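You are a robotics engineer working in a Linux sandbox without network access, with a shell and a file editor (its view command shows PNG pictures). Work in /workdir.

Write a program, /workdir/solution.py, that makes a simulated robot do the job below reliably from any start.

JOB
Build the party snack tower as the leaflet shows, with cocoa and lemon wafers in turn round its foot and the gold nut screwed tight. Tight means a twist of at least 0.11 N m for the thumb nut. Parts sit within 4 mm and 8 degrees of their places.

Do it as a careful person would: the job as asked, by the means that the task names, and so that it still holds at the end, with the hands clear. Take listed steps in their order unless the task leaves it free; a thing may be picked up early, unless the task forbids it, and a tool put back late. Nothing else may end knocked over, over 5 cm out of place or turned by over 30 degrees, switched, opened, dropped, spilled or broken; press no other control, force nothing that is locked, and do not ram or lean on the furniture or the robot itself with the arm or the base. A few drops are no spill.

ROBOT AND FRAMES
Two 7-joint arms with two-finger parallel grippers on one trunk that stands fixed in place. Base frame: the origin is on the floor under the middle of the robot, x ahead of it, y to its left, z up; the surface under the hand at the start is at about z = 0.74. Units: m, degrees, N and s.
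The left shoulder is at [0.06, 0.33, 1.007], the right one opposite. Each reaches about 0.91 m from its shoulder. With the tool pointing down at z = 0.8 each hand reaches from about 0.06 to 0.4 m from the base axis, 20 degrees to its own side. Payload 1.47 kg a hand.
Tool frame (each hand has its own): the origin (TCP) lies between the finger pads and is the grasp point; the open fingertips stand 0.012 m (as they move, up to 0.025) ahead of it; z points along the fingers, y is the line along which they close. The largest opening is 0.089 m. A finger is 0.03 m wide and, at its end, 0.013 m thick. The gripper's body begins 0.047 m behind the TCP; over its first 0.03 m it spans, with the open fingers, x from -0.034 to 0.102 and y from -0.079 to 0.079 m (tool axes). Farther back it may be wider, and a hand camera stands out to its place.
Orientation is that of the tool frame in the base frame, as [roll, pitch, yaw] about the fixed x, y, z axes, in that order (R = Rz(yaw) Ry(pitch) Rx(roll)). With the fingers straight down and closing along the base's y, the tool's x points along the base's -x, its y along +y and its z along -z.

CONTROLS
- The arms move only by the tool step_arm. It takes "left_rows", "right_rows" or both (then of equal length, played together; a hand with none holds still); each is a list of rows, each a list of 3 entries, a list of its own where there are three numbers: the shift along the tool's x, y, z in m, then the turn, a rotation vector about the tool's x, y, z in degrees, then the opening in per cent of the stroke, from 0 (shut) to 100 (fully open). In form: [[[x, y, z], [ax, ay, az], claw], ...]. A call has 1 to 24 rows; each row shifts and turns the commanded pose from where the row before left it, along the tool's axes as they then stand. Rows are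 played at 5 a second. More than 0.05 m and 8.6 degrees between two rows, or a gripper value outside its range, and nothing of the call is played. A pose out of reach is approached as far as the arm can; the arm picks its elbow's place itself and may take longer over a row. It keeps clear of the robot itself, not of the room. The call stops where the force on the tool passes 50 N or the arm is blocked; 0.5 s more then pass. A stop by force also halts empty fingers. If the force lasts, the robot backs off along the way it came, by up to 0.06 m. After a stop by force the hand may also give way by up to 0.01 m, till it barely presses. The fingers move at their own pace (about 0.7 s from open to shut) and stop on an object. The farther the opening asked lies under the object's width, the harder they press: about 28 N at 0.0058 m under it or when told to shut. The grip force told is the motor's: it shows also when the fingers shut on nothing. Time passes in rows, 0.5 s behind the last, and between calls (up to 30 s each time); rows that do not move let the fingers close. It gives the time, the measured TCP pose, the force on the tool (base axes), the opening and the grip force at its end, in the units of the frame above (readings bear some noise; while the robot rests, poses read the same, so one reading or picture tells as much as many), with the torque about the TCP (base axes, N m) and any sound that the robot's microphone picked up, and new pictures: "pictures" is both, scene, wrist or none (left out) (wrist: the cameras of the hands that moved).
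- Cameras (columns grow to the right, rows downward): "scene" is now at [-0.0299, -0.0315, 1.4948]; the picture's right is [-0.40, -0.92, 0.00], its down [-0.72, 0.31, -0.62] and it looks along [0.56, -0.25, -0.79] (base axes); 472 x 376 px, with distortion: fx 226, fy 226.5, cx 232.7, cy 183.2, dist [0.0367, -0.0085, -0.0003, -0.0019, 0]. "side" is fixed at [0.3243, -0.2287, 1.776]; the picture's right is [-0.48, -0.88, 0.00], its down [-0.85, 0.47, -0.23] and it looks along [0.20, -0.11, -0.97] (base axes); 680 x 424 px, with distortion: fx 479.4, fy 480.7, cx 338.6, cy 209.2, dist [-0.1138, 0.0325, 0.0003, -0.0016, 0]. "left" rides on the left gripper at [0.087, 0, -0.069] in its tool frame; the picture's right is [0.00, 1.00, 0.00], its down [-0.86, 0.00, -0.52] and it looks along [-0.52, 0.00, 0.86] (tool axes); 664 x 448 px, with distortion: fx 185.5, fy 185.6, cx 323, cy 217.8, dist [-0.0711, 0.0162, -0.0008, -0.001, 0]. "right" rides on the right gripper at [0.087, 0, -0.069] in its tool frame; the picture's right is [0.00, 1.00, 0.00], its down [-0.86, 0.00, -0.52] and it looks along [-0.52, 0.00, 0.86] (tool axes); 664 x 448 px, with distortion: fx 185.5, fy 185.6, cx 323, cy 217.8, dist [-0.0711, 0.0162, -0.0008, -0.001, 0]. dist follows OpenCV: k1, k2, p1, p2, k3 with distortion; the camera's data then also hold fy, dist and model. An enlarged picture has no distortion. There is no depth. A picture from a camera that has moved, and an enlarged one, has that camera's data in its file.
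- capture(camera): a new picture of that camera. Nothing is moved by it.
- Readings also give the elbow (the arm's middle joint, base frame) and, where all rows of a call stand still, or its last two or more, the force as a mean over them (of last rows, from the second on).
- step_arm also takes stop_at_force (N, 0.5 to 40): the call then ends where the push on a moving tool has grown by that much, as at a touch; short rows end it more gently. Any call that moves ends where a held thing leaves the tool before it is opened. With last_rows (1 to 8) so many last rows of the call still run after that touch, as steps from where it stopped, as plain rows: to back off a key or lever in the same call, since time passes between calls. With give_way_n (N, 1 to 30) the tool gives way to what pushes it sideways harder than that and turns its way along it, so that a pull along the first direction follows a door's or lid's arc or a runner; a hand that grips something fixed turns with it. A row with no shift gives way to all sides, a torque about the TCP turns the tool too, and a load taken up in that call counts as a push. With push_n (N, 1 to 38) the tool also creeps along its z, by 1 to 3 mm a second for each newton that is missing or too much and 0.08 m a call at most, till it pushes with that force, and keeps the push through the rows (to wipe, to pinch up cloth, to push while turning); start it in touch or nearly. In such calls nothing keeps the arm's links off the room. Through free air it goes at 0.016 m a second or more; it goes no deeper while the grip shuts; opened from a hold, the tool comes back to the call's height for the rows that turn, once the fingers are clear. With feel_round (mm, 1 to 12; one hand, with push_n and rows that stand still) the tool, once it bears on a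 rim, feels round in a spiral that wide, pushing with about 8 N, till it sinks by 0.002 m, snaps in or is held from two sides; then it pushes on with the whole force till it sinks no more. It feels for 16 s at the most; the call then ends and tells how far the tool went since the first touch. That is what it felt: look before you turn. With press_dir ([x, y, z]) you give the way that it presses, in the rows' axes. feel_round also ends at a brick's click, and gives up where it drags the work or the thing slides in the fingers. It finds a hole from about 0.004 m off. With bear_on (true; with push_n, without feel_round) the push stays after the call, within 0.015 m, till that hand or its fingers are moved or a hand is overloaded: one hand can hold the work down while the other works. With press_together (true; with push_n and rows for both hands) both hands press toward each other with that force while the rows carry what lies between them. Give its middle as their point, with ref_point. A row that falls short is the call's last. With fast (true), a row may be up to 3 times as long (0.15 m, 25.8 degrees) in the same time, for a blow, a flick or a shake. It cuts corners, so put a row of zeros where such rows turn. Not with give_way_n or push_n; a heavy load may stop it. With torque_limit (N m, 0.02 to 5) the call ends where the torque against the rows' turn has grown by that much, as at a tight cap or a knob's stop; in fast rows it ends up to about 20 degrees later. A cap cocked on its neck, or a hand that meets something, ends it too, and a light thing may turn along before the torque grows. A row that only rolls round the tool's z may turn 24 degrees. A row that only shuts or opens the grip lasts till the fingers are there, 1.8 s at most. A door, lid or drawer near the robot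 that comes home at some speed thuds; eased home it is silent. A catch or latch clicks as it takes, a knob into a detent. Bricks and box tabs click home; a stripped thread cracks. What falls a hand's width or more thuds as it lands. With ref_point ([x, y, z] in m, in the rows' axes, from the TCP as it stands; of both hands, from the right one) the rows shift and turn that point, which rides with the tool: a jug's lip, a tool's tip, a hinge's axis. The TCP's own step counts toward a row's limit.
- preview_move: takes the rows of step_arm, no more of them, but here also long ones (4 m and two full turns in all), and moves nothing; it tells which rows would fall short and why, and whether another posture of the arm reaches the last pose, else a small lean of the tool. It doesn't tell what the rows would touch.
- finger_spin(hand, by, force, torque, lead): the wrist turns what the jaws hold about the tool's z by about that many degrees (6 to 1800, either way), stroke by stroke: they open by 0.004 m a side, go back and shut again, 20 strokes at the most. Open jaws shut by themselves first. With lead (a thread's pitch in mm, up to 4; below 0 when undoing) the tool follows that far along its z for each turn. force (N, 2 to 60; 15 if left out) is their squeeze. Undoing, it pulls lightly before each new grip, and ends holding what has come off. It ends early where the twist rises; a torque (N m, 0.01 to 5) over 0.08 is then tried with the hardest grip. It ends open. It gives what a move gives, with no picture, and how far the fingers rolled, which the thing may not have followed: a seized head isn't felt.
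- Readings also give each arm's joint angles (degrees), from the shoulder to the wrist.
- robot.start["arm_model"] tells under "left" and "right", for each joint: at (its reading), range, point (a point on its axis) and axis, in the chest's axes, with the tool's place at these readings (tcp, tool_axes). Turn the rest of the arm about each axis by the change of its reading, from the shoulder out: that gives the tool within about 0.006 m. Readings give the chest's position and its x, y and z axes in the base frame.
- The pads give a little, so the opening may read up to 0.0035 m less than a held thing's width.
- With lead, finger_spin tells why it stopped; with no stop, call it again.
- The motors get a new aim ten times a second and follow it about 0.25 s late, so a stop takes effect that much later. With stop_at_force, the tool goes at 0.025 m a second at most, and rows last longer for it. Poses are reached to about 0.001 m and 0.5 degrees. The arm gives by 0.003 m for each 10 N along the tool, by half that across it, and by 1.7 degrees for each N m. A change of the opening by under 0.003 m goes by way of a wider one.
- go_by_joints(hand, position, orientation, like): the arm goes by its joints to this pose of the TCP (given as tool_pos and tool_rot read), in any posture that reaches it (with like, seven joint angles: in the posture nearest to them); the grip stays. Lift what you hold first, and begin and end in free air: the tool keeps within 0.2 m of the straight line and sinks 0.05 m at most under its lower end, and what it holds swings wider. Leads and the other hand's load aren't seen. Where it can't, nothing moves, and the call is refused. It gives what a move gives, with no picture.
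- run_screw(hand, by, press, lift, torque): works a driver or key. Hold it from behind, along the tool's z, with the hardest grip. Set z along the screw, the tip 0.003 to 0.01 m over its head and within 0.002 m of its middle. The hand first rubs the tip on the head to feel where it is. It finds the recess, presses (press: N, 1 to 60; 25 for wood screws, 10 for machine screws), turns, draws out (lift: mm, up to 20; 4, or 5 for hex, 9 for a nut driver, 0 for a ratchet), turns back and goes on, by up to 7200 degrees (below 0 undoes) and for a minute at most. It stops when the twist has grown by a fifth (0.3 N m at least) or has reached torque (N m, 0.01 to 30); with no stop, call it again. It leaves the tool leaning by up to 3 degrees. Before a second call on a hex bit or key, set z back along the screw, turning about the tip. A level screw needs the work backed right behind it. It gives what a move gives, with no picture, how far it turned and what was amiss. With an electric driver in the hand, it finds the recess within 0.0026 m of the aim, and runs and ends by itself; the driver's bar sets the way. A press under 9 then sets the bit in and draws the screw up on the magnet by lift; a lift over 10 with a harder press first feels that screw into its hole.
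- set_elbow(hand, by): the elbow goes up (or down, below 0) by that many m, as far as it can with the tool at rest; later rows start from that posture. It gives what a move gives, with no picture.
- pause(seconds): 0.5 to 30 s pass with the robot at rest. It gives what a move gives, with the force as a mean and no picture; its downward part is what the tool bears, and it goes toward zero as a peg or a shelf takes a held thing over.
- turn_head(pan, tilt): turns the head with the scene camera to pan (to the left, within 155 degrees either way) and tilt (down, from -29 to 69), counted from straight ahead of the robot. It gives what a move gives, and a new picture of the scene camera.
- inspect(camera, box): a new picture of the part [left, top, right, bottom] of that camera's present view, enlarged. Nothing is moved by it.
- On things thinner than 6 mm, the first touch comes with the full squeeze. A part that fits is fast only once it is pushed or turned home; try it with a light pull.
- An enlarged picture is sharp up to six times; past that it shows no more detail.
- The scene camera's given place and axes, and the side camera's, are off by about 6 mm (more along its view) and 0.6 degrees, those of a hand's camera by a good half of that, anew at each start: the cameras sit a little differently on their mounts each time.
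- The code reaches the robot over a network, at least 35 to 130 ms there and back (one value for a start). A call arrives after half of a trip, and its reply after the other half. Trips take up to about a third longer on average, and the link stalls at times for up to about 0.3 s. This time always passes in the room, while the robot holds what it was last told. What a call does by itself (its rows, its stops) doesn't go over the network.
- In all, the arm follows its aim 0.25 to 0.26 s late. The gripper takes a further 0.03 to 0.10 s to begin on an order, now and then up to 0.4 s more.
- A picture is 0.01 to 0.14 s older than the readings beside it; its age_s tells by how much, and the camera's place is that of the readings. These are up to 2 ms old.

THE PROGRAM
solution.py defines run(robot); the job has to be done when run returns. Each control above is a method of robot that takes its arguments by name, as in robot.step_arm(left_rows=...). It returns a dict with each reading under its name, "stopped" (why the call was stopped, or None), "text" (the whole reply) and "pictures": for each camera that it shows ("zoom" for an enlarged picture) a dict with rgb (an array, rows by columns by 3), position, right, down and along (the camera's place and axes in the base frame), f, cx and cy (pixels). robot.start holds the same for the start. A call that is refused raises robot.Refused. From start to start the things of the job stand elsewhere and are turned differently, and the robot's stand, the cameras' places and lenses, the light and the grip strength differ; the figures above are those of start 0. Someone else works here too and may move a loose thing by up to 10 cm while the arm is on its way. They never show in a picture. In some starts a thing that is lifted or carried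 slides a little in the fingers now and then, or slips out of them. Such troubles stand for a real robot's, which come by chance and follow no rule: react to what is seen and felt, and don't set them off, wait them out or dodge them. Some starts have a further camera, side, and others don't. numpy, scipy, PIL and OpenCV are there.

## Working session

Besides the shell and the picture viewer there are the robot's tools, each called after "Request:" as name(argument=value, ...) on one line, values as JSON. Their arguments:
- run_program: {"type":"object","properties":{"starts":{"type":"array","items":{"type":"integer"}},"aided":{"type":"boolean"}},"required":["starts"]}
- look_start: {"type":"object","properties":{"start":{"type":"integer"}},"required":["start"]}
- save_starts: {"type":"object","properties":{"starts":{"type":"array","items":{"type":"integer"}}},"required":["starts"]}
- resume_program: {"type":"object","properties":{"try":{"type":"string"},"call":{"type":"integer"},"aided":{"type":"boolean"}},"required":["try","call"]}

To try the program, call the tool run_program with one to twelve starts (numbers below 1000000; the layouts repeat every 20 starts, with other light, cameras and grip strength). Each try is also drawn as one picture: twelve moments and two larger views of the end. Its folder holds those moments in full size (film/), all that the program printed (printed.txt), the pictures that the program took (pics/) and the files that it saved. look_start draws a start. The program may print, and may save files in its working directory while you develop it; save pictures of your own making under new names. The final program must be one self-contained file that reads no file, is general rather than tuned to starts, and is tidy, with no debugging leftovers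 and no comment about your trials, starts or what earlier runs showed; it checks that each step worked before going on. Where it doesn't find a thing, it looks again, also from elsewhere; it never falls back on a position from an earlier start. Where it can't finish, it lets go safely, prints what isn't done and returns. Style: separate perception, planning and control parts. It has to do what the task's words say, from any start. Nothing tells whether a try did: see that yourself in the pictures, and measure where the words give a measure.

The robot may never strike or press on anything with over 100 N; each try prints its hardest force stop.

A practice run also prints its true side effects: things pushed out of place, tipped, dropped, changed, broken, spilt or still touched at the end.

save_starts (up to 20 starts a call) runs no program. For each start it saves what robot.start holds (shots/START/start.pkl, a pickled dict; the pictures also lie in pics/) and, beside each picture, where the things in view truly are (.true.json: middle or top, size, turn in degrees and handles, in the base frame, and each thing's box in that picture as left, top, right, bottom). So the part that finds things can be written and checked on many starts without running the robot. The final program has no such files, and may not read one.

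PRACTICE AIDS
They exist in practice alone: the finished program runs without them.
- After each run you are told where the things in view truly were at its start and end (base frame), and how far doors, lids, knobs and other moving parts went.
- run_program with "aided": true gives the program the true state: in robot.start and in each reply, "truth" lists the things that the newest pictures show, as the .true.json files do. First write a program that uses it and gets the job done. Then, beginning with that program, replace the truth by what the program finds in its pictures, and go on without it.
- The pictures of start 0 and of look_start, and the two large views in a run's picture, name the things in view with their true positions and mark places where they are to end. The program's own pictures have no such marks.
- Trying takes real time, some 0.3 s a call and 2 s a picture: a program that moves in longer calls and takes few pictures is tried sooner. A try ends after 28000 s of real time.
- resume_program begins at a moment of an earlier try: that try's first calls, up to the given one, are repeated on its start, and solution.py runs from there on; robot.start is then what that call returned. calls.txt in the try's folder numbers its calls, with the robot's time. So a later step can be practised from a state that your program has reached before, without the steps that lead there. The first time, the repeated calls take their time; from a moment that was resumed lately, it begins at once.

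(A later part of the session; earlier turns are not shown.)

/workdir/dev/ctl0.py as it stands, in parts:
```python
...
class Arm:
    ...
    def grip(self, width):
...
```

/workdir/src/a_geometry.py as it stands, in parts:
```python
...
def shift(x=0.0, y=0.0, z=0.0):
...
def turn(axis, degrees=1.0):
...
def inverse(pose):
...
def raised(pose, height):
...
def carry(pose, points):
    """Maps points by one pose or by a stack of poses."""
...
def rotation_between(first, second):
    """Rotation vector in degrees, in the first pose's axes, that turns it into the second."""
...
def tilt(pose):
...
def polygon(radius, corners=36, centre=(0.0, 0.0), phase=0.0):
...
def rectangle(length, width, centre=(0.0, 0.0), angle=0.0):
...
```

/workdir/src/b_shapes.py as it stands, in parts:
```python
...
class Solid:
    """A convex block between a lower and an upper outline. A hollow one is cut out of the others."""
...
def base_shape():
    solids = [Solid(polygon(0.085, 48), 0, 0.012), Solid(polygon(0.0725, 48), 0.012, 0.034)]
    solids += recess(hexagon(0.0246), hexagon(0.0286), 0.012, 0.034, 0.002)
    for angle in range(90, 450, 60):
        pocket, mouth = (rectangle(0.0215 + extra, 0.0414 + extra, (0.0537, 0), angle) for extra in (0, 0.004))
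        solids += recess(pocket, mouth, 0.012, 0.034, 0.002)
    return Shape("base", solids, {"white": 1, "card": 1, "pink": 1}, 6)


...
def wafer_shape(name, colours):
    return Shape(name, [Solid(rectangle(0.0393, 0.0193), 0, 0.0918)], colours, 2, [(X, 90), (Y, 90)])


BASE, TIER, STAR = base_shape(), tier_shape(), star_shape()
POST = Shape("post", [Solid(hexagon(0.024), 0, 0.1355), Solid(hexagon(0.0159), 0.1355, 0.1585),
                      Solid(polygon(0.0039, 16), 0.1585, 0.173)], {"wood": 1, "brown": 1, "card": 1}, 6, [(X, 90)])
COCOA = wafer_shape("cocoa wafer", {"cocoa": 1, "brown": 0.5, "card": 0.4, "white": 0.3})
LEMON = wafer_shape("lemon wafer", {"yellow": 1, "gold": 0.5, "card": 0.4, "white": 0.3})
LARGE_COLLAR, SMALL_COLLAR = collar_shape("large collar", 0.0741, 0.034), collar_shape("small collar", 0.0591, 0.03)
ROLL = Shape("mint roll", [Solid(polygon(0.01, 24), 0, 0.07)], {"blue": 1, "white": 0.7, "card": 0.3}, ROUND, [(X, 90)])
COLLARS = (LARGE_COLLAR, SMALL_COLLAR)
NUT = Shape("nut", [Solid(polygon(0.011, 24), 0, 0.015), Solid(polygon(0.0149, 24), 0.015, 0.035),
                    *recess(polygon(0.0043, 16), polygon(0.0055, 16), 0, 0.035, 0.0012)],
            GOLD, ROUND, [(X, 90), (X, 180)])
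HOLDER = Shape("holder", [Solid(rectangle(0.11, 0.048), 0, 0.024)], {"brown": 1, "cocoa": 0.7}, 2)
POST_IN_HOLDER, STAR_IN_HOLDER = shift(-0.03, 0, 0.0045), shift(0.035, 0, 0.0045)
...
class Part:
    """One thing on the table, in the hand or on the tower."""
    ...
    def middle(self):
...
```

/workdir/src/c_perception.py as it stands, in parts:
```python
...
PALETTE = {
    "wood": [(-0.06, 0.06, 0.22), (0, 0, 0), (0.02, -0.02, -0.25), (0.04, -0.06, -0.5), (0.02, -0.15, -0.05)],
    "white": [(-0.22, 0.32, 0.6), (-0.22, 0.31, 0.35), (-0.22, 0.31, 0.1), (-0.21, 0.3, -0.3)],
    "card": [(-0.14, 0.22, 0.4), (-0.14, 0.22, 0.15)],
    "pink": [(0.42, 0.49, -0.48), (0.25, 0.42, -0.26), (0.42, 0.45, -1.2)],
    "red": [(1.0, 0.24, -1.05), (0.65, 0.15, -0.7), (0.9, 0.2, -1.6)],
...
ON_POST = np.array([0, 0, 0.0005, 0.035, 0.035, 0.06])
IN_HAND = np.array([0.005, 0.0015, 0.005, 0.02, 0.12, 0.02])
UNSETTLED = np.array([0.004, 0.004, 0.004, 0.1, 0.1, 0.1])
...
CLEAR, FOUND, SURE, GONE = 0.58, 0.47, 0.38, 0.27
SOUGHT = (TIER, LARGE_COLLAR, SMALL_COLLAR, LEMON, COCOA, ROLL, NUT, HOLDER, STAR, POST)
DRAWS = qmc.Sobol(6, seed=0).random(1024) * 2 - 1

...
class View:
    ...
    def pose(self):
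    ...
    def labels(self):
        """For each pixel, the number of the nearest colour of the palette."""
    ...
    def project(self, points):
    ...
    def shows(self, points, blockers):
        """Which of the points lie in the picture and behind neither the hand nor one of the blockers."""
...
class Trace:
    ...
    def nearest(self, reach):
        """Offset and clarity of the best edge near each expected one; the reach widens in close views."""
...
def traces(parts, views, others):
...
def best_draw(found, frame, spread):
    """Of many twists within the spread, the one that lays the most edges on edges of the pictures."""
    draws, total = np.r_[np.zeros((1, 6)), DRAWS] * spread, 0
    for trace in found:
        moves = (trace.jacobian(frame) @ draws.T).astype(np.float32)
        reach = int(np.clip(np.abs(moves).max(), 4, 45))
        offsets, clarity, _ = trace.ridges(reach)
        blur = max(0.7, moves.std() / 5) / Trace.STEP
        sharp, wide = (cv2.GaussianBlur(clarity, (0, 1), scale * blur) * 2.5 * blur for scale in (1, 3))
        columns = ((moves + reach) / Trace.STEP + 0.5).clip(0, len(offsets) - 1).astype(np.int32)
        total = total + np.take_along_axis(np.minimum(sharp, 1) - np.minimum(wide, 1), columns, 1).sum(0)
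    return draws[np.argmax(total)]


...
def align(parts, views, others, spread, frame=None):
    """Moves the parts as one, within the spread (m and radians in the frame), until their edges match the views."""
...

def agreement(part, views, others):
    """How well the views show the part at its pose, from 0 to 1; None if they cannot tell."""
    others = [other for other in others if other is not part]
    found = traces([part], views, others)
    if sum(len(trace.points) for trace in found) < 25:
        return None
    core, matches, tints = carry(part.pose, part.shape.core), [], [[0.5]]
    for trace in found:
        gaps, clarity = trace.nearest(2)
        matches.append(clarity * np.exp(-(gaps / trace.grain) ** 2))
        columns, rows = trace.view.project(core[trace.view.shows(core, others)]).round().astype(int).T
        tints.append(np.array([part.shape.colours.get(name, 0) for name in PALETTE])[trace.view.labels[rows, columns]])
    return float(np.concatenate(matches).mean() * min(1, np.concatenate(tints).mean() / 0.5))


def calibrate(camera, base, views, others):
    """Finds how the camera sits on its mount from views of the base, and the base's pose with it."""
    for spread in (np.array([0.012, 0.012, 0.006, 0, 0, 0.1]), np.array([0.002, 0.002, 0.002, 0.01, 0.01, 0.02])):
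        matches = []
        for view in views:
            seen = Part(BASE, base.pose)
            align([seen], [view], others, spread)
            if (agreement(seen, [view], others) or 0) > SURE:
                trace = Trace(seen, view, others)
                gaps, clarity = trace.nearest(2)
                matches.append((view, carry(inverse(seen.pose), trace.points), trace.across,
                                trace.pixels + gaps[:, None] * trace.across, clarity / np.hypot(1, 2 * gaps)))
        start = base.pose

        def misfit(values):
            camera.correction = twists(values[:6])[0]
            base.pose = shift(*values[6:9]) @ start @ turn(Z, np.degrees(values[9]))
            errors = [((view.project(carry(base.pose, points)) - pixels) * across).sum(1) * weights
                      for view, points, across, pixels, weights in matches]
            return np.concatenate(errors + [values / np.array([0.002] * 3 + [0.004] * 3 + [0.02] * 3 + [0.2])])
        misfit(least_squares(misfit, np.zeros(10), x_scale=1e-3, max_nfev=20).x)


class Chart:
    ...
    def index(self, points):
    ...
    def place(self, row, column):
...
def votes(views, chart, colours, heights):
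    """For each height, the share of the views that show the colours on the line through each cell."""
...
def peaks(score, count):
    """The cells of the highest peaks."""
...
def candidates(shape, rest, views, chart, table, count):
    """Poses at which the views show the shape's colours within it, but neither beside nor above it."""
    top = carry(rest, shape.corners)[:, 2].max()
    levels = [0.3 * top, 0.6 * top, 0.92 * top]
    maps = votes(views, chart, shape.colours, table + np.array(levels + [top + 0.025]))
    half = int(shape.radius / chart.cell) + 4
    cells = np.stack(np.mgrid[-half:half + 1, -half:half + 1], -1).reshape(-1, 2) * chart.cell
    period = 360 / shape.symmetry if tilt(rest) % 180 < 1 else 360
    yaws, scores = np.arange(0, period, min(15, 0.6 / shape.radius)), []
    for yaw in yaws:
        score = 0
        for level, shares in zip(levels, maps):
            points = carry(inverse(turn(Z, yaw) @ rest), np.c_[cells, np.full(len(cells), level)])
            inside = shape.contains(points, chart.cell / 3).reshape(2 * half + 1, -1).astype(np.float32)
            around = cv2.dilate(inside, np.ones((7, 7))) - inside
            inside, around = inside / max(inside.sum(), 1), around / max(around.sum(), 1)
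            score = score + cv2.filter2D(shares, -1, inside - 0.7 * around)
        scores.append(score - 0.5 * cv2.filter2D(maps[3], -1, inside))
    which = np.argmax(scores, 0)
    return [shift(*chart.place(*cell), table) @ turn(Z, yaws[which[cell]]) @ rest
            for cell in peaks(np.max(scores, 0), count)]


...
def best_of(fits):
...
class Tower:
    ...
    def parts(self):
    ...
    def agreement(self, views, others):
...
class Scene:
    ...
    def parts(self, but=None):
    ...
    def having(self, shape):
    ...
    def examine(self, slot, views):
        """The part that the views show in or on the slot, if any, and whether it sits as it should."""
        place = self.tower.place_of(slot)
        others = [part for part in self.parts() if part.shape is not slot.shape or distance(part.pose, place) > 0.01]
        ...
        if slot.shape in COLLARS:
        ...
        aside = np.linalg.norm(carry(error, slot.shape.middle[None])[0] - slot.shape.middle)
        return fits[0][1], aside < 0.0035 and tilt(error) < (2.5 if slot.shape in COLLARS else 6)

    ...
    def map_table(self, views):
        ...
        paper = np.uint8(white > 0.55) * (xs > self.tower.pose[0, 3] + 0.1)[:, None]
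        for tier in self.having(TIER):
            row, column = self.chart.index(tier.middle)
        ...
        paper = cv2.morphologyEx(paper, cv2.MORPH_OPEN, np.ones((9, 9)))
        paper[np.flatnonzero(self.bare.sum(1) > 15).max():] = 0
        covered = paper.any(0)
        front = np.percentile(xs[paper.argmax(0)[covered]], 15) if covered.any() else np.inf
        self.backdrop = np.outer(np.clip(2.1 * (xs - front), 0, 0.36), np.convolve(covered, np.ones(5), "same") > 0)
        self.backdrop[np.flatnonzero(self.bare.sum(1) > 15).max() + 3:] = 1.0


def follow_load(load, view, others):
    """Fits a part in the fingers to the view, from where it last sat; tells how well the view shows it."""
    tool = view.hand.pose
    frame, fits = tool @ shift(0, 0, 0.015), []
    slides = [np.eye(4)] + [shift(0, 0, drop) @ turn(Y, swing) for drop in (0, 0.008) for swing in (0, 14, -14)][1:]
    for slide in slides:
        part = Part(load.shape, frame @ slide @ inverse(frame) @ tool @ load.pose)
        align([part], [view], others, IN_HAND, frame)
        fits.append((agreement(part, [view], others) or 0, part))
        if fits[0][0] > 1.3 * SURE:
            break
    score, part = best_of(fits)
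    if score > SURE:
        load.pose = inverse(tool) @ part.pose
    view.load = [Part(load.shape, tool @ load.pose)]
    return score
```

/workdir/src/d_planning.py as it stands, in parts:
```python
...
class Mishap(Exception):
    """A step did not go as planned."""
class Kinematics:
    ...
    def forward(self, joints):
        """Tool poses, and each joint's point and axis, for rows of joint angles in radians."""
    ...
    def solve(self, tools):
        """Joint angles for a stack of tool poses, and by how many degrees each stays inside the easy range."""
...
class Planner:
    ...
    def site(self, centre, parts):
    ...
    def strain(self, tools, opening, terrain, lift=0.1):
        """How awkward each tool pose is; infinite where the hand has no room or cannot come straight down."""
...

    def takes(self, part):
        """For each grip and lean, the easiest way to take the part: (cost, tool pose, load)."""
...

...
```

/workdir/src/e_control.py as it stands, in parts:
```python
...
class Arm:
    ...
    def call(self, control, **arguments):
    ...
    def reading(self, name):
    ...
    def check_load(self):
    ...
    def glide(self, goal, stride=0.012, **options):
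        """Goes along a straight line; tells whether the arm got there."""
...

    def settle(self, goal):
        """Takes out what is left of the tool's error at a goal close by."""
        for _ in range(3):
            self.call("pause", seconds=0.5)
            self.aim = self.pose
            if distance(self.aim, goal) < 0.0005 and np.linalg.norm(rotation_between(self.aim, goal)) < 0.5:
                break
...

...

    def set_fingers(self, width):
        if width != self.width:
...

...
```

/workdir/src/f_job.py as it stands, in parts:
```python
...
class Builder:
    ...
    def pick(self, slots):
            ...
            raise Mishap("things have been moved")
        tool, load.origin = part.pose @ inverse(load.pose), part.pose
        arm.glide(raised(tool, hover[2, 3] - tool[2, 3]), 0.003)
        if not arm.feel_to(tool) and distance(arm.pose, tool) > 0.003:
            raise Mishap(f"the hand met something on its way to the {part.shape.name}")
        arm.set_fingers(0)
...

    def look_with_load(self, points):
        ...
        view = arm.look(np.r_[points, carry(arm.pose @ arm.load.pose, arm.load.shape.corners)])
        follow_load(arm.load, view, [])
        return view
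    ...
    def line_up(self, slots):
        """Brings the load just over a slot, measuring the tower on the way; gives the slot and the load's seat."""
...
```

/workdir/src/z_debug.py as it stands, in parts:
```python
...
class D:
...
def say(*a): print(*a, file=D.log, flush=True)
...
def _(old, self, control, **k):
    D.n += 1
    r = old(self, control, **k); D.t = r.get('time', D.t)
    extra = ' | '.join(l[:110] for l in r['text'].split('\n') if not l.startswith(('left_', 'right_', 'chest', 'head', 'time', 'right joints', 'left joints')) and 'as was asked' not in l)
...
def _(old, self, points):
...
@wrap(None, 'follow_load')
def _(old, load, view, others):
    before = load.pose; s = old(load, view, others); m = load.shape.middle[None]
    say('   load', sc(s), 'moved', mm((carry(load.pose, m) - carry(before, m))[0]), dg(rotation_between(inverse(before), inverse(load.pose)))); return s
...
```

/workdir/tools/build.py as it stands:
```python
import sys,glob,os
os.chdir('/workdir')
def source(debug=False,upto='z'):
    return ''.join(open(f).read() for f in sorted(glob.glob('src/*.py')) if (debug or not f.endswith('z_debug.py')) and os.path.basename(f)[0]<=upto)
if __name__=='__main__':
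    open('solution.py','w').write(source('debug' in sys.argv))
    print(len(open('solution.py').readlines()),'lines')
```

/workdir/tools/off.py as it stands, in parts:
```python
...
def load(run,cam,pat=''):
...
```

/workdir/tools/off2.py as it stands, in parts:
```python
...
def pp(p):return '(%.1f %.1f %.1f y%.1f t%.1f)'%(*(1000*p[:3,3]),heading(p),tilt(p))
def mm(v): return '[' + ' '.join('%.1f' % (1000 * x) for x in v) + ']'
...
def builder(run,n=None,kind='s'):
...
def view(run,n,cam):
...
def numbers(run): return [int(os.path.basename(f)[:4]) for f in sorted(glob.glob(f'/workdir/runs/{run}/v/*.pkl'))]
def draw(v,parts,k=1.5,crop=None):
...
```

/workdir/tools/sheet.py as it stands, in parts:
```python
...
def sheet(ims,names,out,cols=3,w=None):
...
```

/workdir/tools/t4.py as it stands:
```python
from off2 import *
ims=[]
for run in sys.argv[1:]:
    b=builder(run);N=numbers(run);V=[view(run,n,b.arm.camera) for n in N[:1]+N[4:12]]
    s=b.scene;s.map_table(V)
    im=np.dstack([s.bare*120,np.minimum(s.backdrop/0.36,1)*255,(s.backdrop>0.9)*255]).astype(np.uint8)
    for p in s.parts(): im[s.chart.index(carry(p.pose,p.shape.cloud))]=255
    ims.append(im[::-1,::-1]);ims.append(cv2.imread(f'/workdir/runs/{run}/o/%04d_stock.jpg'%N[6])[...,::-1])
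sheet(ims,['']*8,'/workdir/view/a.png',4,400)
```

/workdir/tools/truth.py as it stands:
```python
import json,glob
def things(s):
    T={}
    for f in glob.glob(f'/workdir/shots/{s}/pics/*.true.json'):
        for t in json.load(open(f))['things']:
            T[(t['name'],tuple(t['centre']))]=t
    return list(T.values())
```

```bash
cd /workdir && python3 - <<'EOF'
p='src/b_shapes.py';s=open(p).read()
for a,b in [('rectangle(0.0393, 0.0193), 0, 0.0918','rectangle(0.0392, 0.0192), 0, 0.0912'),('polygon(0.01, 24), 0, 0.07)','polygon(0.0097, 24), 0, 0.0687)'),
 ('polygon(0.085, 48)','polygon(0.0852, 48)'),('polygon(0.0725, 48)','polygon(0.0727, 48)'),('0.0537','0.0539'),('polygon(0.011, 24), 0, 0.015), Solid(polygon(0.0149, 24), 0.015, 0.035)','polygon(0.0107, 24), 0, 0.015), Solid(polygon(0.0144, 24), 0.015, 0.035)'),
 ('rectangle(0.11, 0.048), 0, 0.024)','rectangle(0.11, 0.048), 0, 0.0233)'),('0.0741, 0.034','0.0743, 0.034'),('0.0591, 0.03','0.0594, 0.03'),('0.1585, 0.173)','0.1585, 0.1735)')]:
    assert a in s,a; s=s.replace(a,b)
open(p,'w').write(s)
p='src/c_perception.py';s=open(p).read()
s=s.replace('''    draws, total = np.r_[np.zeros((1, 6)), DRAWS] * spread, 0
''','''    draws, total = DRAWS * spread, 0
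''').replace('''    return draws[np.argmax(total)]''','''    return draws[np.argmax(total - 0.04 * total.max() * DRAWS ** 2 @ (spread > 0))]''')
s=s.replace("DRAWS = qmc.Sobol(6, seed=0).random(1024) * 2 - 1","DRAWS = np.r_[np.zeros((1, 6)), qmc.Sobol(6, seed=0).random(1024) * 2 - 1]")
s=s.replace("IN_HAND = np.array([0.005, 0.0015, 0.005, 0.02, 0.12, 0.02])","AS_TAKEN = np.array([0.003, 0.0015, 0.0015, 0.01, 0.012, 0.02])\nSWUNG = np.array([0.004, 0.0015, 0.004, 0.02, 0.12, 0.02])")
s=s[:s.index('def follow_load(')]+'''def follow_load(load, view):
    """Fits a part in the fingers to the view; it may have slid down or swung since it was last seen."""
    tool = view.hand.pose
    pads, fits = tool @ shift(0, 0, 0.015), []
    changes = [(drop, 0, AS_TAKEN, 0.04 * (drop > 0)) for drop in (0, 0.003, 0.006, 0.009, 0.012, 0.016)]
    changes += [(drop, swing, SWUNG, 0.08) for drop in (0, 0.007) for swing in (0, -12, 12, -26, 26)]
    for drop, swing, spread, doubt in changes:
        part = Part(load.shape, raised(pads @ turn(Y, swing) @ inverse(pads) @ tool @ load.pose, -drop))
        align([part], [view], [], spread, pads)
        fits.append(((agreement(part, [view], []) or 0) - doubt, part))
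    score, part = best_of(fits)
    if score > SURE:
        load.pose = inverse(tool) @ part.pose
    view.load = [Part(load.shape, tool @ load.pose)]
    return score
'''
open(p,'w').write(s)
p='src/f_job.py';s=open(p).read()
s=s.replace("follow_load(arm.load, view, [])","follow_load(arm.load, view)")
open(p,'w').write(s)
p='src/z_debug.py';s=open(p).read()
s=s.replace("def _(old, load, view, others):\n    before = load.pose; s = old(load, view, others); m = load.shape.middle[None]","def _(old, load, view):\n    before = load.pose; s = old(load, view); m = np.zeros((1, 3))")
s=s.replace("    D.n += 1\n    r = old(self, control, **k);","    r = old(self, control, **k); D.n += 1;")
open(p,'w').write(s)
EOF
cd tools; export OMP_NUM_THREADS=1; python3 t12.py 016_start0 016_start6 016_start9 016_start15; cat > t9.py <<'EOF'
from off2 import *
for run in sys.argv[1:]:
  last=None;out=[]
  for n in numbers(run):
    b=builder(run,n,'v');L=b.arm.load
    if L is None: last=None;continue
    if os.path.exists(f'/workdir/dev/{run}_cal.pkl'): b.arm.camera.correction=pickle.load(open(f'/workdir/dev/{run}_cal.pkl','rb'))[0]
    if last is None: nom=last=L.pose.copy();out.append('\n'+L.shape.name[:5])
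    L.pose=last;v=view(run,n,b.arm.camera);s=follow_load(L,v);last=L.pose
    out.append('#%d %d%s%.1f'%(n,100*s,mm((last-nom)[:3,3]),rotation_between(inverse(nom),inverse(last))[1]))
  print(*out)
EOF
python3 t9.py 016_start15 016_start9 016_start6
cat > t14.py <<'EOF'
from off2 import *
b=builder('016_start6',55);P=b.planner;a=b.arm;print(a.reading('joint angles'))
old=P.route
def route(s,g,p):
    w=old(s,g,p);print([pp(x) for x in w]);j,m=P.kinematics.solve(np.array(w));print(np.degrees(j).round(),m);raise SystemExit
P.route=route;b.line_up(b.steps[0])
EOF
python3 t14.py
```

```text
016_start0 [0.4 -0.3 3.0] [0.4 -0.4 2.5] [-0.38 -0.06 -0.25] (503.9 -238.2 739.8 y-27.5 t0.0) [0.504, -0.238, 0.757] 0.74
016_start6 [-1.7 1.0 1.8] [-1.7 0.8 1.4] [-0.03  0.04  0.06] (521.5 -244.9 739.4 y-26.0 t0.0) [0.521, -0.245, 0.757] 0.70
016_start9 [-1.0 -1.7 7.7] [-1.0 -2.0 7.4] [ 0.17  0.06 -0.01] (356.4 -132.2 738.6 y26.3 t0.0) [0.357, -0.133, 0.757] 0.71
016_start15 [-0.7 -0.3 3.9] [-0.7 -0.6 3.7] [ 0.11  0.05 -0.1 ] (328.5 -149.1 738.8 y4.0 t0.0) [0.329, -0.15, 0.757] 0.71

post #57 60[-0.1 1.0 0.6]0.1 #61 63[-0.5 1.1 0.8]0.1 
lemon #85 73[4.7 -1.0 -0.4]-1.4 #90 70[4.7 -1.1 -0.7]-1.2 
lemon #125 74[3.1 0.5 -0.1]-0.1 #131 76[3.9 0.6 -1.0]-0.1 
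lemon #161 74[0.8 0.2 0.2]-0.1 #165 73[-24.1 0.5 -13.4]16.9 
cocoa #190 80[2.8 0.6 0.7]0.1 #194 63[2.7 0.9 0.6]0.2 
cocoa #216 79[1.7 -0.1 0.3]-0.0 #221 53[1.9 0.3 5.8]-0.3 
cocoa #262 73[2.8 -0.4 0.6]0.1 #267 58[3.5 -0.4 0.1]0.1

post #57 70[-1.2 0.3 0.9]0.2 #61 66[-1.5 0.6 1.5]0.2 
lemon #83 70[4.9 0.3 5.0]-1.2 #88 73[5.0 0.6 4.9]-1.0 #94 78[5.6 -0.1 4.8]-1.0 #100 69[6.1 -0.0 4.5]-1.0

post #61 59[0.2 0.6 -0.3]0.0 
post #84 62[0.3 1.2 0.2]-0.0 #88 62[0.3 1.1 0.3]-0.1 
lemon #110 74[2.5 0.5 -0.3]0.0 #115 83[2.5 0.5 -0.5]-0.2
[-12.8, 34.4, 2.4, 70.4, -7.3, 61.4, -157.9]
['(736.3 -482.5 986.3 y149.6 t165.1)', '(584.8 -202.3 1003.1 y-146.0 t165.0)']
[[ -11.   34.    0.   70.   -6.   61. -159.]
 [  12.    2.    0.  113.    7.   51.  154.]] [14.36119176 19.02063324]
```

```bash
cd /workdir/tools && export OMP_NUM_THREADS=1; cat > t7.py <<'EOF'
from off2 import *
ims=[];names=[]
for a in sys.argv[1:]:
    run,n=a.split(':');n=int(n)
    b=builder(run,n,'v');v=view(run,n,b.arm.camera);L=b.arm.load
    if os.path.exists(f'/workdir/dev/{run}_cal.pkl'): b.arm.camera.correction=pickle.load(open(f'/workdir/dev/{run}_cal.pkl','rb'))[0]
    s=follow_load(L,v);print(s)
    ims.append(draw(v,[],2,(v.load[0].middle,190)));names.append(f'{run} {n}')
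sheet(ims,names,'/workdir/view/a.png',3,530)
EOF
python3 t7.py 016_start15:165 016_start15:221 016_start15:267
```

```text
0.6507229314167604
0.5801402729105085
0.5299109524437264
```

View /workdir/view/a.png

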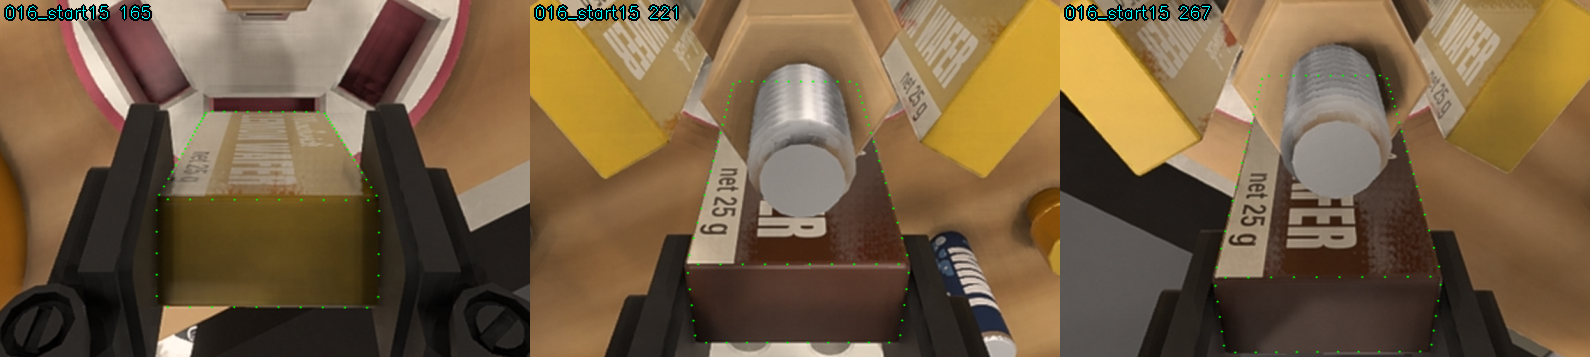

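```bash
cd /workdir && python3 - <<'EOF'
p='src/c_perception.py';s=open(p).read()
old=s[s.index('def agreement('):s.index('def calibrate(')]
new='''def edge_matches(part, views, others):
    """For each point on the edges that the views should show of the part, how well they do, from 0 to 1."""
    matches = [np.zeros(0)]
    for trace in traces([part], views, others):
        gaps, clarity = trace.nearest(2)
        matches.append(clarity * np.exp(-(gaps / trace.grain) ** 2))
    return np.concatenate(matches)


def agreement(part, views, others):
    """How well the views show the part's edges and colours at its pose, from 0 to 1; None if they cannot tell."""
    others = [other for other in others if other is not part]
    matches = edge_matches(part, views, others)
    if len(matches) < 25:
        return None
    core, tints = carry(part.pose, part.shape.core), [[0.5]]
    for view in views:
        columns, rows = view.project(core[view.shows(core, others)]).round().astype(int).T
        tints.append(np.array([part.shape.colours.get(name, 0) for name in PALETTE])[view.labels[rows, columns]])
    return float(matches.mean() * min(1, np.concatenate(tints).mean() / 0.5))


'''
s=s.replace(old,new)
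s=s[:s.index('def follow_load(')]+'''def follow_load(load, view, others):
    """Fits a part in the fingers to the view; it may have slid down or swung since it was last seen."""
    tool = view.hand.pose
    pads, fits = tool @ shift(0, 0, 0.015), []
    changes = [(drop, 0, AS_TAKEN, 0.88 if drop else 1) for drop in (0, 0.003, 0.006, 0.009, 0.012, 0.016)]
    changes += [(drop, swing, SWUNG, 0.75) for drop in (0, 0.007) for swing in (0, -12, 12, -26, 26)]
    for drop, swing, spread, belief in changes:
        part = Part(load.shape, raised(pads @ turn(Y, swing) @ inverse(pads) @ tool @ load.pose, -drop))
        align([part], [view], others, spread, pads)
        matches = edge_matches(part, [view], others)
        fits.append((belief * (matches - GONE).sum(), matches.sum() / max(len(matches), 20), part))
    _, score, part = best_of(fits)
    if score > SURE:
        load.pose = inverse(tool) @ part.pose
    view.load = [Part(load.shape, tool @ load.pose)]
    return score
'''
# candidates: wood round about
s=s.replace('''    """Poses at which the views show the shape's colours within it, but neither beside nor above it."""''','''    """Poses at which the views show the shape's colours within it, but neither beside nor above it."""''')
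s=s.replace('''    which = np.argmax(scores, 0)
    return [shift(*chart.place(*cell), table) @ turn(Z, yaws[which[cell]]) @ rest
            for cell in peaks(np.max(scores, 0), count)]''','''    wood = cv2.blur(votes(views, chart, {"wood": 1, "brown": 1}, [table])[0], (2 * half + 21, 2 * half + 21))
    which = np.argmax(scores, 0)
    return [shift(*chart.place(*cell), table) @ turn(Z, yaws[which[cell]]) @ rest
            for cell in peaks(np.max(scores, 0) * np.minimum(1, 4 * wood), count)]''')
old=s[s.index("        for tier in self.having(TIER):"):s.index("        paper[np.flatnonzero(self.bare")]
new='''        paper = cv2.morphologyEx(cv2.dilate(paper, np.ones((1, 7))), cv2.MORPH_OPEN, np.ones((5, 65)))
'''
s=s.replace(old,new).replace('''np.outer(np.clip(2.1 * (xs - front), 0, 0.36), np.convolve(covered, np.ones(5), "same") > 0)''','''np.outer(np.clip(2.1 * (xs - front), 0, 0.36), covered)''')
s=s.replace("return fits[0][1], aside < 0.0035 and tilt(error) < (2.5 if slot.shape in COLLARS else 6)","return fits[0][1], bool(aside < 0.0035 and tilt(error) < (2.5 if slot.shape in COLLARS else 6))")
open(p,'w').write(s)

p='src/e_control.py';s=open(p).read()
old=s[s.index("    def settle("):s.index("    def set_fingers(")]
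new='''    def rest(self):
        """Lets the arm come to rest, and counts the next move from where it then is."""
        self.call("pause", seconds=0.5)
        self.aim = self.pose
        self.check_load()

    def settle(self, goal):
        """Takes out what is left of the tool's error at a goal close by."""
        for _ in range(2):
            self.rest()
            if np.linalg.norm((self.aim - goal)[:2, 3]) < 0.0008:
                break
            self.glide(goal, 0.002)

    def swing(self, goal, splits=2):
        """Goes by the joints; a way that is refused as a whole is gone in halves."""
        joints = self.kinematics.solve(goal[None])[0]
        angles = Rotation.from_matrix(goal[:3, :3]).as_euler("xyz", degrees=True)
        try:
            stopped = self.call("go_by_joints", hand=self.side, position=goal[:3, 3].tolist(),
                                orientation=angles.tolist(), like=np.degrees(joints[0]).tolist())["stopped"]
        except Mishap:
            if not splits:
                raise
            middle = self.kinematics.forward((self.kinematics.solve(self.pose[None])[0] + joints) / 2)[0][0]
            self.swing(middle, splits - 1)
            self.swing(goal, splits - 1)
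            return
        self.aim = self.pose if stopped else goal
        self.check_load()
        if stopped:
            raise Mishap(f"the arm stopped on its way: {stopped}")

'''
s=s.replace(old,new)
s=s.replace('''        self.call("pause", seconds=0.5)
        self.check_load()
        size =''','''        self.rest()
        size =''')
open(p,'w').write(s)

p='src/f_job.py';s=open(p).read()
s=s.replace("follow_load(arm.load, view)","follow_load(arm.load, view, self.scene.parts())")
s=s.replace('''        tool, load.origin = part.pose @ inverse(load.pose), part.pose
''','''        tool, load.origin = part.pose @ inverse(load.pose), part.pose
        if not self.planner.has_room(part, tool, load.grip.wide):
            return
''')
open(p,'w').write(s)

p='src/d_planning.py';s=open(p).read()
s=s.replace('''    def takes(self, part):''','''    def has_room(self, part, tool, opening):
        terrain = self.site(part.middle, self.scene.parts(but=part))
        return np.isfinite(self.strain(tool[None], opening, terrain)[0])

    def takes(self, part):''')
open(p,'w').write(s)
p='src/z_debug.py';s=open(p).read()
s=s.replace("def _(old, load, view):\n    before = load.pose; s = old(load, view);","def _(old, load, view, others):\n    before = load.pose; s = old(load, view, others);")
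s=s.replace("    r = old(self, control, **k); D.n += 1;","    try: r = old(self, control, **k)\n    except Mishap as m: say('REFUSED', str(m)[:150], np.round(k.get('like', 0)), self.reading('joint angles')); raise\n    D.n += 1;")
open(p,'w').write(s)
EOF
cd tools; export OMP_NUM_THREADS=1; sed -i 's/follow_load(L,v)/follow_load(L,v,b.scene.parts())/' t9.py t7.py;  python3 t9.py 016_start15 016_start9 016_start6 > /tmp/a 2>&1 & python3 t2.py 016_start0 016_start6; wait; cat /tmp/a; python3 t4.py 016_start0 016_start6 016_start9 016_start15
```

```text
016_start0 [] 21.0s
uppe:64(0.2) larg:78(0.3) smal:79 lemo:85(0.3) lemo:79(0.5) lemo:80(0.4) coco:81(0.7) coco:79(0.4) coco:78(0.2) mint:80(0.4) mint:80(0.4) mint:79(0.1) mint:76(0.3) mint:74(0.7) mint:72(0.7) nut:77 hold:72 star:69 post:66(0.1)
016_start6 [] 22.0s
uppe:61(1.1) larg:73(1.1) smal:72 lemo:78(0.7) lemo:76(1.6) lemo:74(1.0) coco:75(0.9) coco:76(0.9) coco:76(1.6) mint:81(0.7) mint:77(1.1) mint:77(0.4) mint:73(0.8) mint:72(1.1) mint:76(1.1) nut:74 hold:74 star:69 post:67(0.9)

post #57 60[-0.1 1.0 0.6]0.1 #61 63[-0.5 1.1 0.8]0.1 
lemon #85 73[3.3 -0.7 -0.2]-0.2 #90 83[4.1 -0.9 -0.9]-0.4 
lemon #125 74[3.1 0.5 -0.1]-0.1 #131 76[3.9 0.6 -1.0]-0.1 
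lemon #161 86[0.8 0.2 0.2]-0.1 #165 72[0.6 -0.3 0.6]-0.1 
cocoa #190 80[2.8 0.6 0.7]0.1 #194 84[2.5 0.8 0.6]0.2 
cocoa #216 79[1.7 -0.1 0.3]-0.0 #221 87[-0.6 0.1 5.1]2.1 
cocoa #262 73[2.8 -0.4 0.6]0.1 #267 77[3.7 -0.5 0.2]0.0

post #57 70[-1.2 0.3 0.9]0.2 #61 66[-1.5 0.6 1.5]0.2 
lemon #83 80[4.9 0.3 5.0]-1.2 #88 74[5.0 0.6 4.9]-1.0 #94 81[5.6 -0.1 4.8]-1.0 #100 82[6.1 -0.0 4.5]-1.0

post #61 59[0.2 0.6 -0.3]0.0 
post #84 62[0.3 1.2 0.2]-0.0 #88 62[0.3 1.1 0.3]-0.1 
lemon #110 79[2.5 0.5 -0.3]0.0 #115 83[2.5 0.5 -0.5]-0.2
```

View /workdir/view/a.png

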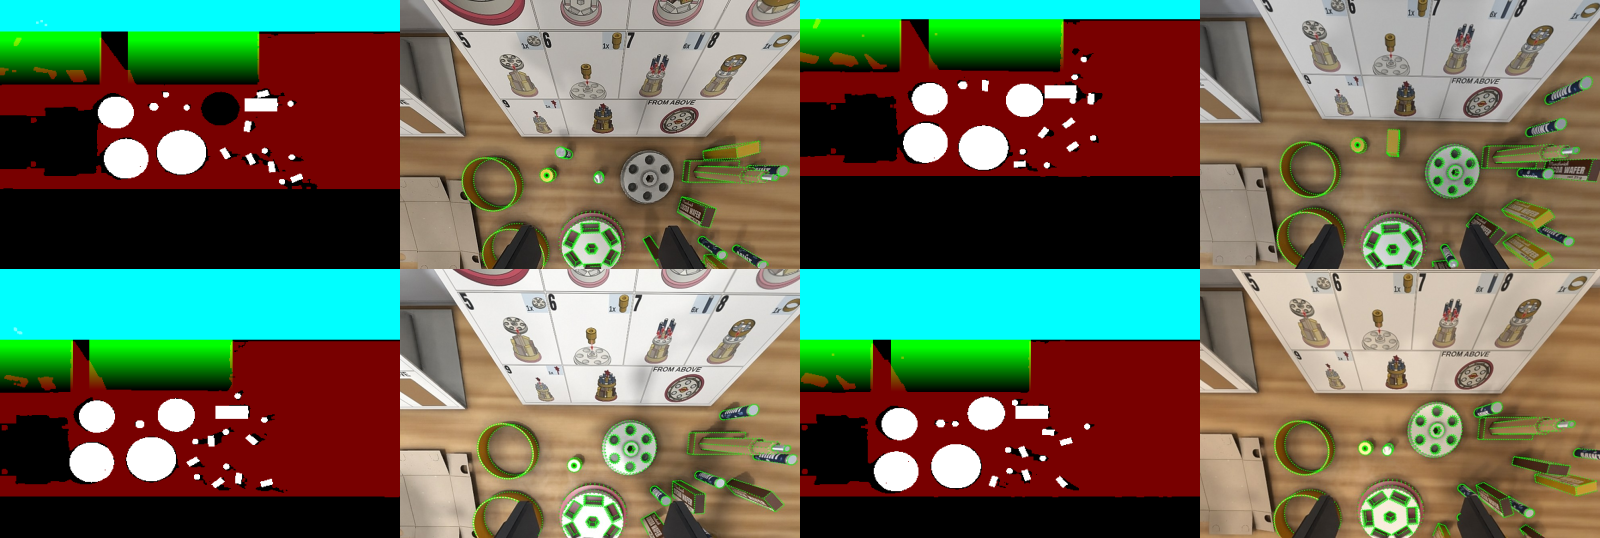

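```bash
cd /workdir && echo '{}' > dev/cfg.json && python3 tools/build.py debug
```

```text
1739 lines
```

Request:
run_program(starts=[0,6,9,15])

```text
start 0: the program ran to its end; ended at 1230 s after 730 calls; force stops 0; side effects: none; picture: runs/017_start0/film.png
truly, at the start (base frame, m): tower base middle [0.504, -0.238, 0.757], turned -87.0 degrees; six-sided post middle [0.69, -0.485, 0.831], turned -90.0 degrees; cocoa wafer middle [0.5, -0.391, 0.786], turned 31.0 degrees; lemon wafer middle [0.447, -0.552, 0.786], turned -171.0 degrees; cocoa wafer middle [0.477, -0.48, 0.786], turned -154.0 degrees; lemon wafer middle [0.403, -0.64, 0.786], turned -67.0 degrees; cocoa wafer middle [0.605, -0.468, 0.786], turned -10.0 degrees; lemon wafer middle [0.732, -0.522, 0.786], turned -75.0 degrees; upper tier middle [0.674, -0.372, 0.753], turned -90.0 degrees; mint roll middle [0.389, -0.589, 0.775], turned 173.0 degrees; mint roll middle [0.728, -0.183, 0.775], turned -74.0 degrees; mint roll middle [0.678, -0.256, 0.775], turned 145.0 degrees; mint roll middle [0.485, -0.623, 0.775], turned -52.0 degrees; mint roll middle [0.694, -0.619, 0.775], turned -68.0 degrees; mint roll middle [0.51, -0.528, 0.775], turned -37.0 degrees; large gold collar middle [0.479, -0.045, 0.757], turned -82.0 degrees
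truly, at the end (base frame, m): tower base middle [0.502, -0.239, 0.757], turned -87.0 degrees; six-sided post middle [0.502, -0.239, 0.838], turned -27.0 degrees; cocoa wafer middle [0.473, -0.193, 0.798], turned -147.0 degrees; lemon wafer middle [0.531, -0.284, 0.798], turned 32.0 degrees; cocoa wafer middle [0.478, -0.286, 0.798], turned -27.0 degrees; lemon wafer middle [0.448, -0.241, 0.798], turned -87.0 degrees; cocoa wafer middle [0.557, -0.237, 0.798], turned 93.0 degrees; lemon wafer middle [0.528, -0.191, 0.798], turned 152.0 degrees; upper tier middle [0.674, -0.372, 0.753], turned -90.0 degrees; mint roll middle [0.389, -0.589, 0.775], turned 173.0 degrees; mint roll middle [0.728, -0.183, 0.775], turned -74.0 degrees; mint roll middle [0.678, -0.256, 0.775], turned 145.0 degrees; mint roll middle [0.485, -0.623, 0.775], turned -52.0 degrees; mint roll middle [0.694, -0.619, 0.775], turned -68.0 degrees; mint roll middle [0.51, -0.528, 0.775], turned -37.0 degrees; large gold collar middle [0.502, -0.239, 0.769], turned 5.0 degrees
Mishap: the large collar does not sit right.
Mishap: no large collar is to be found.
Mishap: no large collar is to be found.
Mishap: no large collar is to be found.
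Mishap: no large collar is to be found.
Mishap: no large collar is to be found.
Mishap: no large collar is to be found.
Mishap: no large collar is to be found.
Mishap: no large collar is to be found.
Mishap: no large collar is to be found.
Giving up the step with the large collar does not come off
Not done: large collar not in place, upper tier not in place, nut not in place, mint roll not in place, mint roll not in place, mint roll not in place, mint roll not in place, mint roll not in place, mint roll not in place, small collar not in place, star not in place, nut not tight.

start 6: the program ran to its end; ended at 1154 s after 716 calls; force stops 0; side effects: none; picture: runs/017_start6/film.png
truly, at the start (base frame, m): tower base middle [0.521, -0.245, 0.757], turned -86.0 degrees; six-sided post middle [0.74, -0.485, 0.831], turned -90.0 degrees; cocoa wafer middle [0.712, -0.622, 0.786], turned 175.0 degrees; lemon wafer middle [0.764, -0.251, 0.786], turned 176.0 degrees; cocoa wafer middle [0.457, -0.372, 0.786], turned -85.0 degrees; lemon wafer middle [0.525, -0.558, 0.786], turned 128.0 degrees; cocoa wafer middle [0.58, -0.455, 0.786], turned 143.0 degrees; lemon wafer middle [0.617, -0.543, 0.786], turned -50.0 degrees; upper tier middle [0.706, -0.389, 0.753], turned -91.0 degrees; mint roll middle [0.797, -0.565, 0.775], turned -74.0 degrees; mint roll middle [0.705, -0.558, 0.775], turned 171.0 degrees; mint roll middle [0.506, -0.382, 0.775], turned 34.0 degrees; mint roll middle [0.453, -0.468, 0.775], turned 139.0 degrees; mint roll middle [0.559, -0.629, 0.775], turned -161.0 degrees; mint roll middle [0.866, -0.596, 0.775], turned -94.0 degrees; large gold collar middle [0.54, -0.043, 0.757], turned -82.0 degrees
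truly, at the end (base frame, m): tower base middle [0.521, -0.245, 0.757], turned -86.0 degrees; six-sided post middle [0.521, -0.245, 0.838], turned -26.0 degrees; cocoa wafer middle [0.545, -0.196, 0.798], turned 153.0 degrees; lemon wafer middle [0.575, -0.241, 0.798], turned -86.0 degrees; cocoa wafer middle [0.551, -0.291, 0.798], turned 34.0 degrees; lemon wafer middle [0.491, -0.201, 0.798], turned -146.0 degrees; cocoa wafer middle [0.467, -0.248, 0.798], turned 94.0 degrees; lemon wafer middle [0.497, -0.293, 0.798], turned 153.0 degrees; upper tier middle [0.706, -0.389, 0.753], turned -91.0 degrees; mint roll middle [0.797, -0.565, 0.775], turned -74.0 degrees; mint roll middle [0.705, -0.558, 0.775], turned 171.0 degrees; mint roll middle [0.506, -0.382, 0.775], turned 34.0 degrees; mint roll middle [0.453, -0.468, 0.775], turned 139.0 degrees; mint roll middle [0.559, -0.629, 0.775], turned -161.0 degrees; mint roll middle [0.866, -0.596, 0.775], turned -94.0 degrees; large gold collar middle [0.521, -0.245, 0.769], turned 156.0 degrees
Mishap: the large collar does not sit right.
Mishap: no large collar is to be found.
Mishap: no large collar is to be found.
Mishap: no large collar is to be found.
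Mishap: no large collar is to be found.
Mishap: no large collar is to be found.
Mishap: no large collar is to be found.
Mishap: no large collar is to be found.
Mishap: no large collar is to be found.
Mishap: no large collar is to be found.
Giving up the step with the large collar does not come off
Not done: large collar not in place, upper tier not in place, nut not in place, mint roll not in place, mint roll not in place, mint roll not in place, mint roll not in place, mint roll not in place, mint roll not in place, small collar not in place, star not in place, nut not tight.

start 9: the program ran to its end; ended at 1091 s after 623 calls; force stops 0; side effects: none; picture: runs/017_start9/film.png
truly, at the start (base frame, m): tower base middle [0.357, -0.133, 0.757], turned -94.0 degrees; six-sided post middle [0.54, -0.385, 0.831], turned -90.0 degrees; cocoa wafer middle [0.428, -0.342, 0.786], turned -176.0 degrees; lemon wafer middle [0.263, -0.537, 0.786], turned 106.0 degrees; cocoa wafer middle [0.432, -0.483, 0.786], turned -134.0 degrees; lemon wafer middle [0.282, -0.438, 0.786], turned -6.0 degrees; cocoa wafer middle [0.347, -0.279, 0.786], turned 122.0 degrees; lemon wafer middle [0.264, -0.366, 0.786], turned -51.0 degrees; upper tier middle [0.528, -0.22, 0.753], turned -89.0 degrees; mint roll middle [0.287, -0.292, 0.775], turned -157.0 degrees; mint roll middle [0.425, -0.287, 0.775], turned 68.0 degrees; mint roll middle [0.51, -0.528, 0.775], turned -133.0 degrees; mint roll middle [0.603, -0.435, 0.775], turned 37.0 degrees; mint roll middle [0.328, -0.395, 0.775], turned -163.0 degrees; mint roll middle [0.463, -0.393, 0.775], turned 23.0 degrees; large gold collar middle [0.344, 0.075, 0.757], turned -100.0 degrees
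truly, at the end (base frame, m): tower base middle [0.354, -0.134, 0.757], turned -94.0 degrees; six-sided post middle [0.354, -0.134, 0.838], turned 26.0 degrees; cocoa wafer middle [0.409, -0.138, 0.798], turned 86.0 degrees; lemon wafer middle [0.379, -0.182, 0.798], turned 26.0 degrees; cocoa wafer middle [0.33, -0.085, 0.798], turned 26.0 degrees; lemon wafer middle [0.301, -0.13, 0.798], turned -93.0 degrees; cocoa wafer middle [0.324, -0.178, 0.798], turned -34.0 degrees; lemon wafer middle [0.385, -0.088, 0.798], turned -34.0 degrees; upper tier middle [0.528, -0.22, 0.753], turned -89.0 degrees; mint roll middle [0.287, -0.292, 0.775], turned -157.0 degrees; mint roll middle [0.425, -0.287, 0.775], turned 68.0 degrees; mint roll middle [0.51, -0.528, 0.775], turned -133.0 degrees; mint roll middle [0.603, -0.435, 0.775], turned 37.0 degrees; mint roll middle [0.328, -0.395, 0.775], turned -163.0 degrees; mint roll middle [0.463, -0.393, 0.775], turned 23.0 degrees; large gold collar middle [0.354, -0.134, 0.769], turned -21.0 degrees
Mishap: the large collar does not go in.
Mishap: the large collar does not go in.
Mishap: the large collar does not go in.
Mishap: the large collar does not sit right.
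Mishap: no large collar is to be found.
Mishap: no large collar is to be found.
Mishap: no large collar is to be found.
Mishap: no large collar is to be found.
Mishap: no large collar is to be found.
Mishap: no large collar is to be found.
Giving up the step with the large collar does not come off
Not done: large collar not in place, upper tier not in place, nut not in place, mint roll not in place, mint roll not in place, mint roll not in place, mint roll not in place, mint roll not in place, mint roll not in place, small collar not in place, star not in place, nut not tight.

start 15: the program ran to its end; ended at 1165 s after 690 calls; force stops 0; side effects: none; picture: runs/017_start15/film.png
truly, at the start (base frame, m): tower base middle [0.329, -0.15, 0.757], turned -176.0 degrees; six-sided post middle [0.54, -0.385, 0.831], turned -90.0 degrees; cocoa wafer middle [0.461, -0.472, 0.786], turned -96.0 degrees; lemon wafer middle [0.295, -0.395, 0.786], turned 18.0 degrees; cocoa wafer middle [0.385, -0.384, 0.786], turned 21.0 degrees; lemon wafer middle [0.425, -0.534, 0.786], turned 107.0 degrees; cocoa wafer middle [0.268, -0.518, 0.786], turned -141.0 degrees; lemon wafer middle [0.27, -0.28, 0.786], turned 160.0 degrees; upper tier middle [0.535, -0.255, 0.753], turned -90.0 degrees; mint roll middle [0.36, -0.453, 0.775], turned -21.0 degrees; mint roll middle [0.484, -0.607, 0.775], turned -47.0 degrees; mint roll middle [0.392, -0.332, 0.775], turned -20.0 degrees; mint roll middle [0.577, -0.355, 0.775], turned 165.0 degrees; mint roll middle [0.311, -0.337, 0.775], turned -148.0 degrees; mint roll middle [0.495, -0.146, 0.775], turned 126.0 degrees; large gold collar middle [0.309, 0.06, 0.757], turned -63.0 degrees
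truly, at the end (base frame, m): tower base middle [0.327, -0.15, 0.757], turned -176.0 degrees; six-sided post middle [0.327, -0.15, 0.838], turned -57.0 degrees; cocoa wafer middle [0.282, -0.181, 0.798], turned -56.0 degrees; lemon wafer middle [0.332, -0.204, 0.798], turned 4.0 degrees; cocoa wafer middle [0.324, -0.096, 0.798], turned -176.0 degrees; lemon wafer middle [0.278, -0.127, 0.798], turned 64.0 degrees; cocoa wafer middle [0.376, -0.173, 0.798], turned -116.0 degrees; lemon wafer middle [0.372, -0.12, 0.798], turned 124.0 degrees; upper tier middle [0.535, -0.255, 0.753], turned -90.0 degrees; mint roll middle [0.36, -0.453, 0.775], turned -21.0 degrees; mint roll middle [0.484, -0.607, 0.775], turned -47.0 degrees; mint roll middle [0.392, -0.332, 0.775], turned -20.0 degrees; mint roll middle [0.577, -0.355, 0.775], turned 165.0 degrees; mint roll middle [0.311, -0.337, 0.775], turned -148.0 degrees; mint roll middle [0.495, -0.146, 0.775], turned 126.0 degrees; large gold collar middle [0.327, -0.149, 0.769], turned -71.0 degrees
Mishap: the large collar does not go in.
Mishap: the large collar does not sit right.
Mishap: no large collar is to be found.
Mishap: no large collar is to be found.
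Mishap: no large collar is to be found.
Mishap: no large collar is to be found.
Mishap: no large collar is to be found.
Mishap: no large collar is to be found.
Mishap: no large collar is to be found.
Mishap: no large collar is to be found.
Giving up the step with the large collar does not come off
Not done: large collar not in place, upper tier not in place, nut not in place, mint roll not in place, mint roll not in place, mint roll not in place, mint roll not in place, mint roll not in place, mint roll not in place, small collar not in place, star not in place, nut not tight.
```

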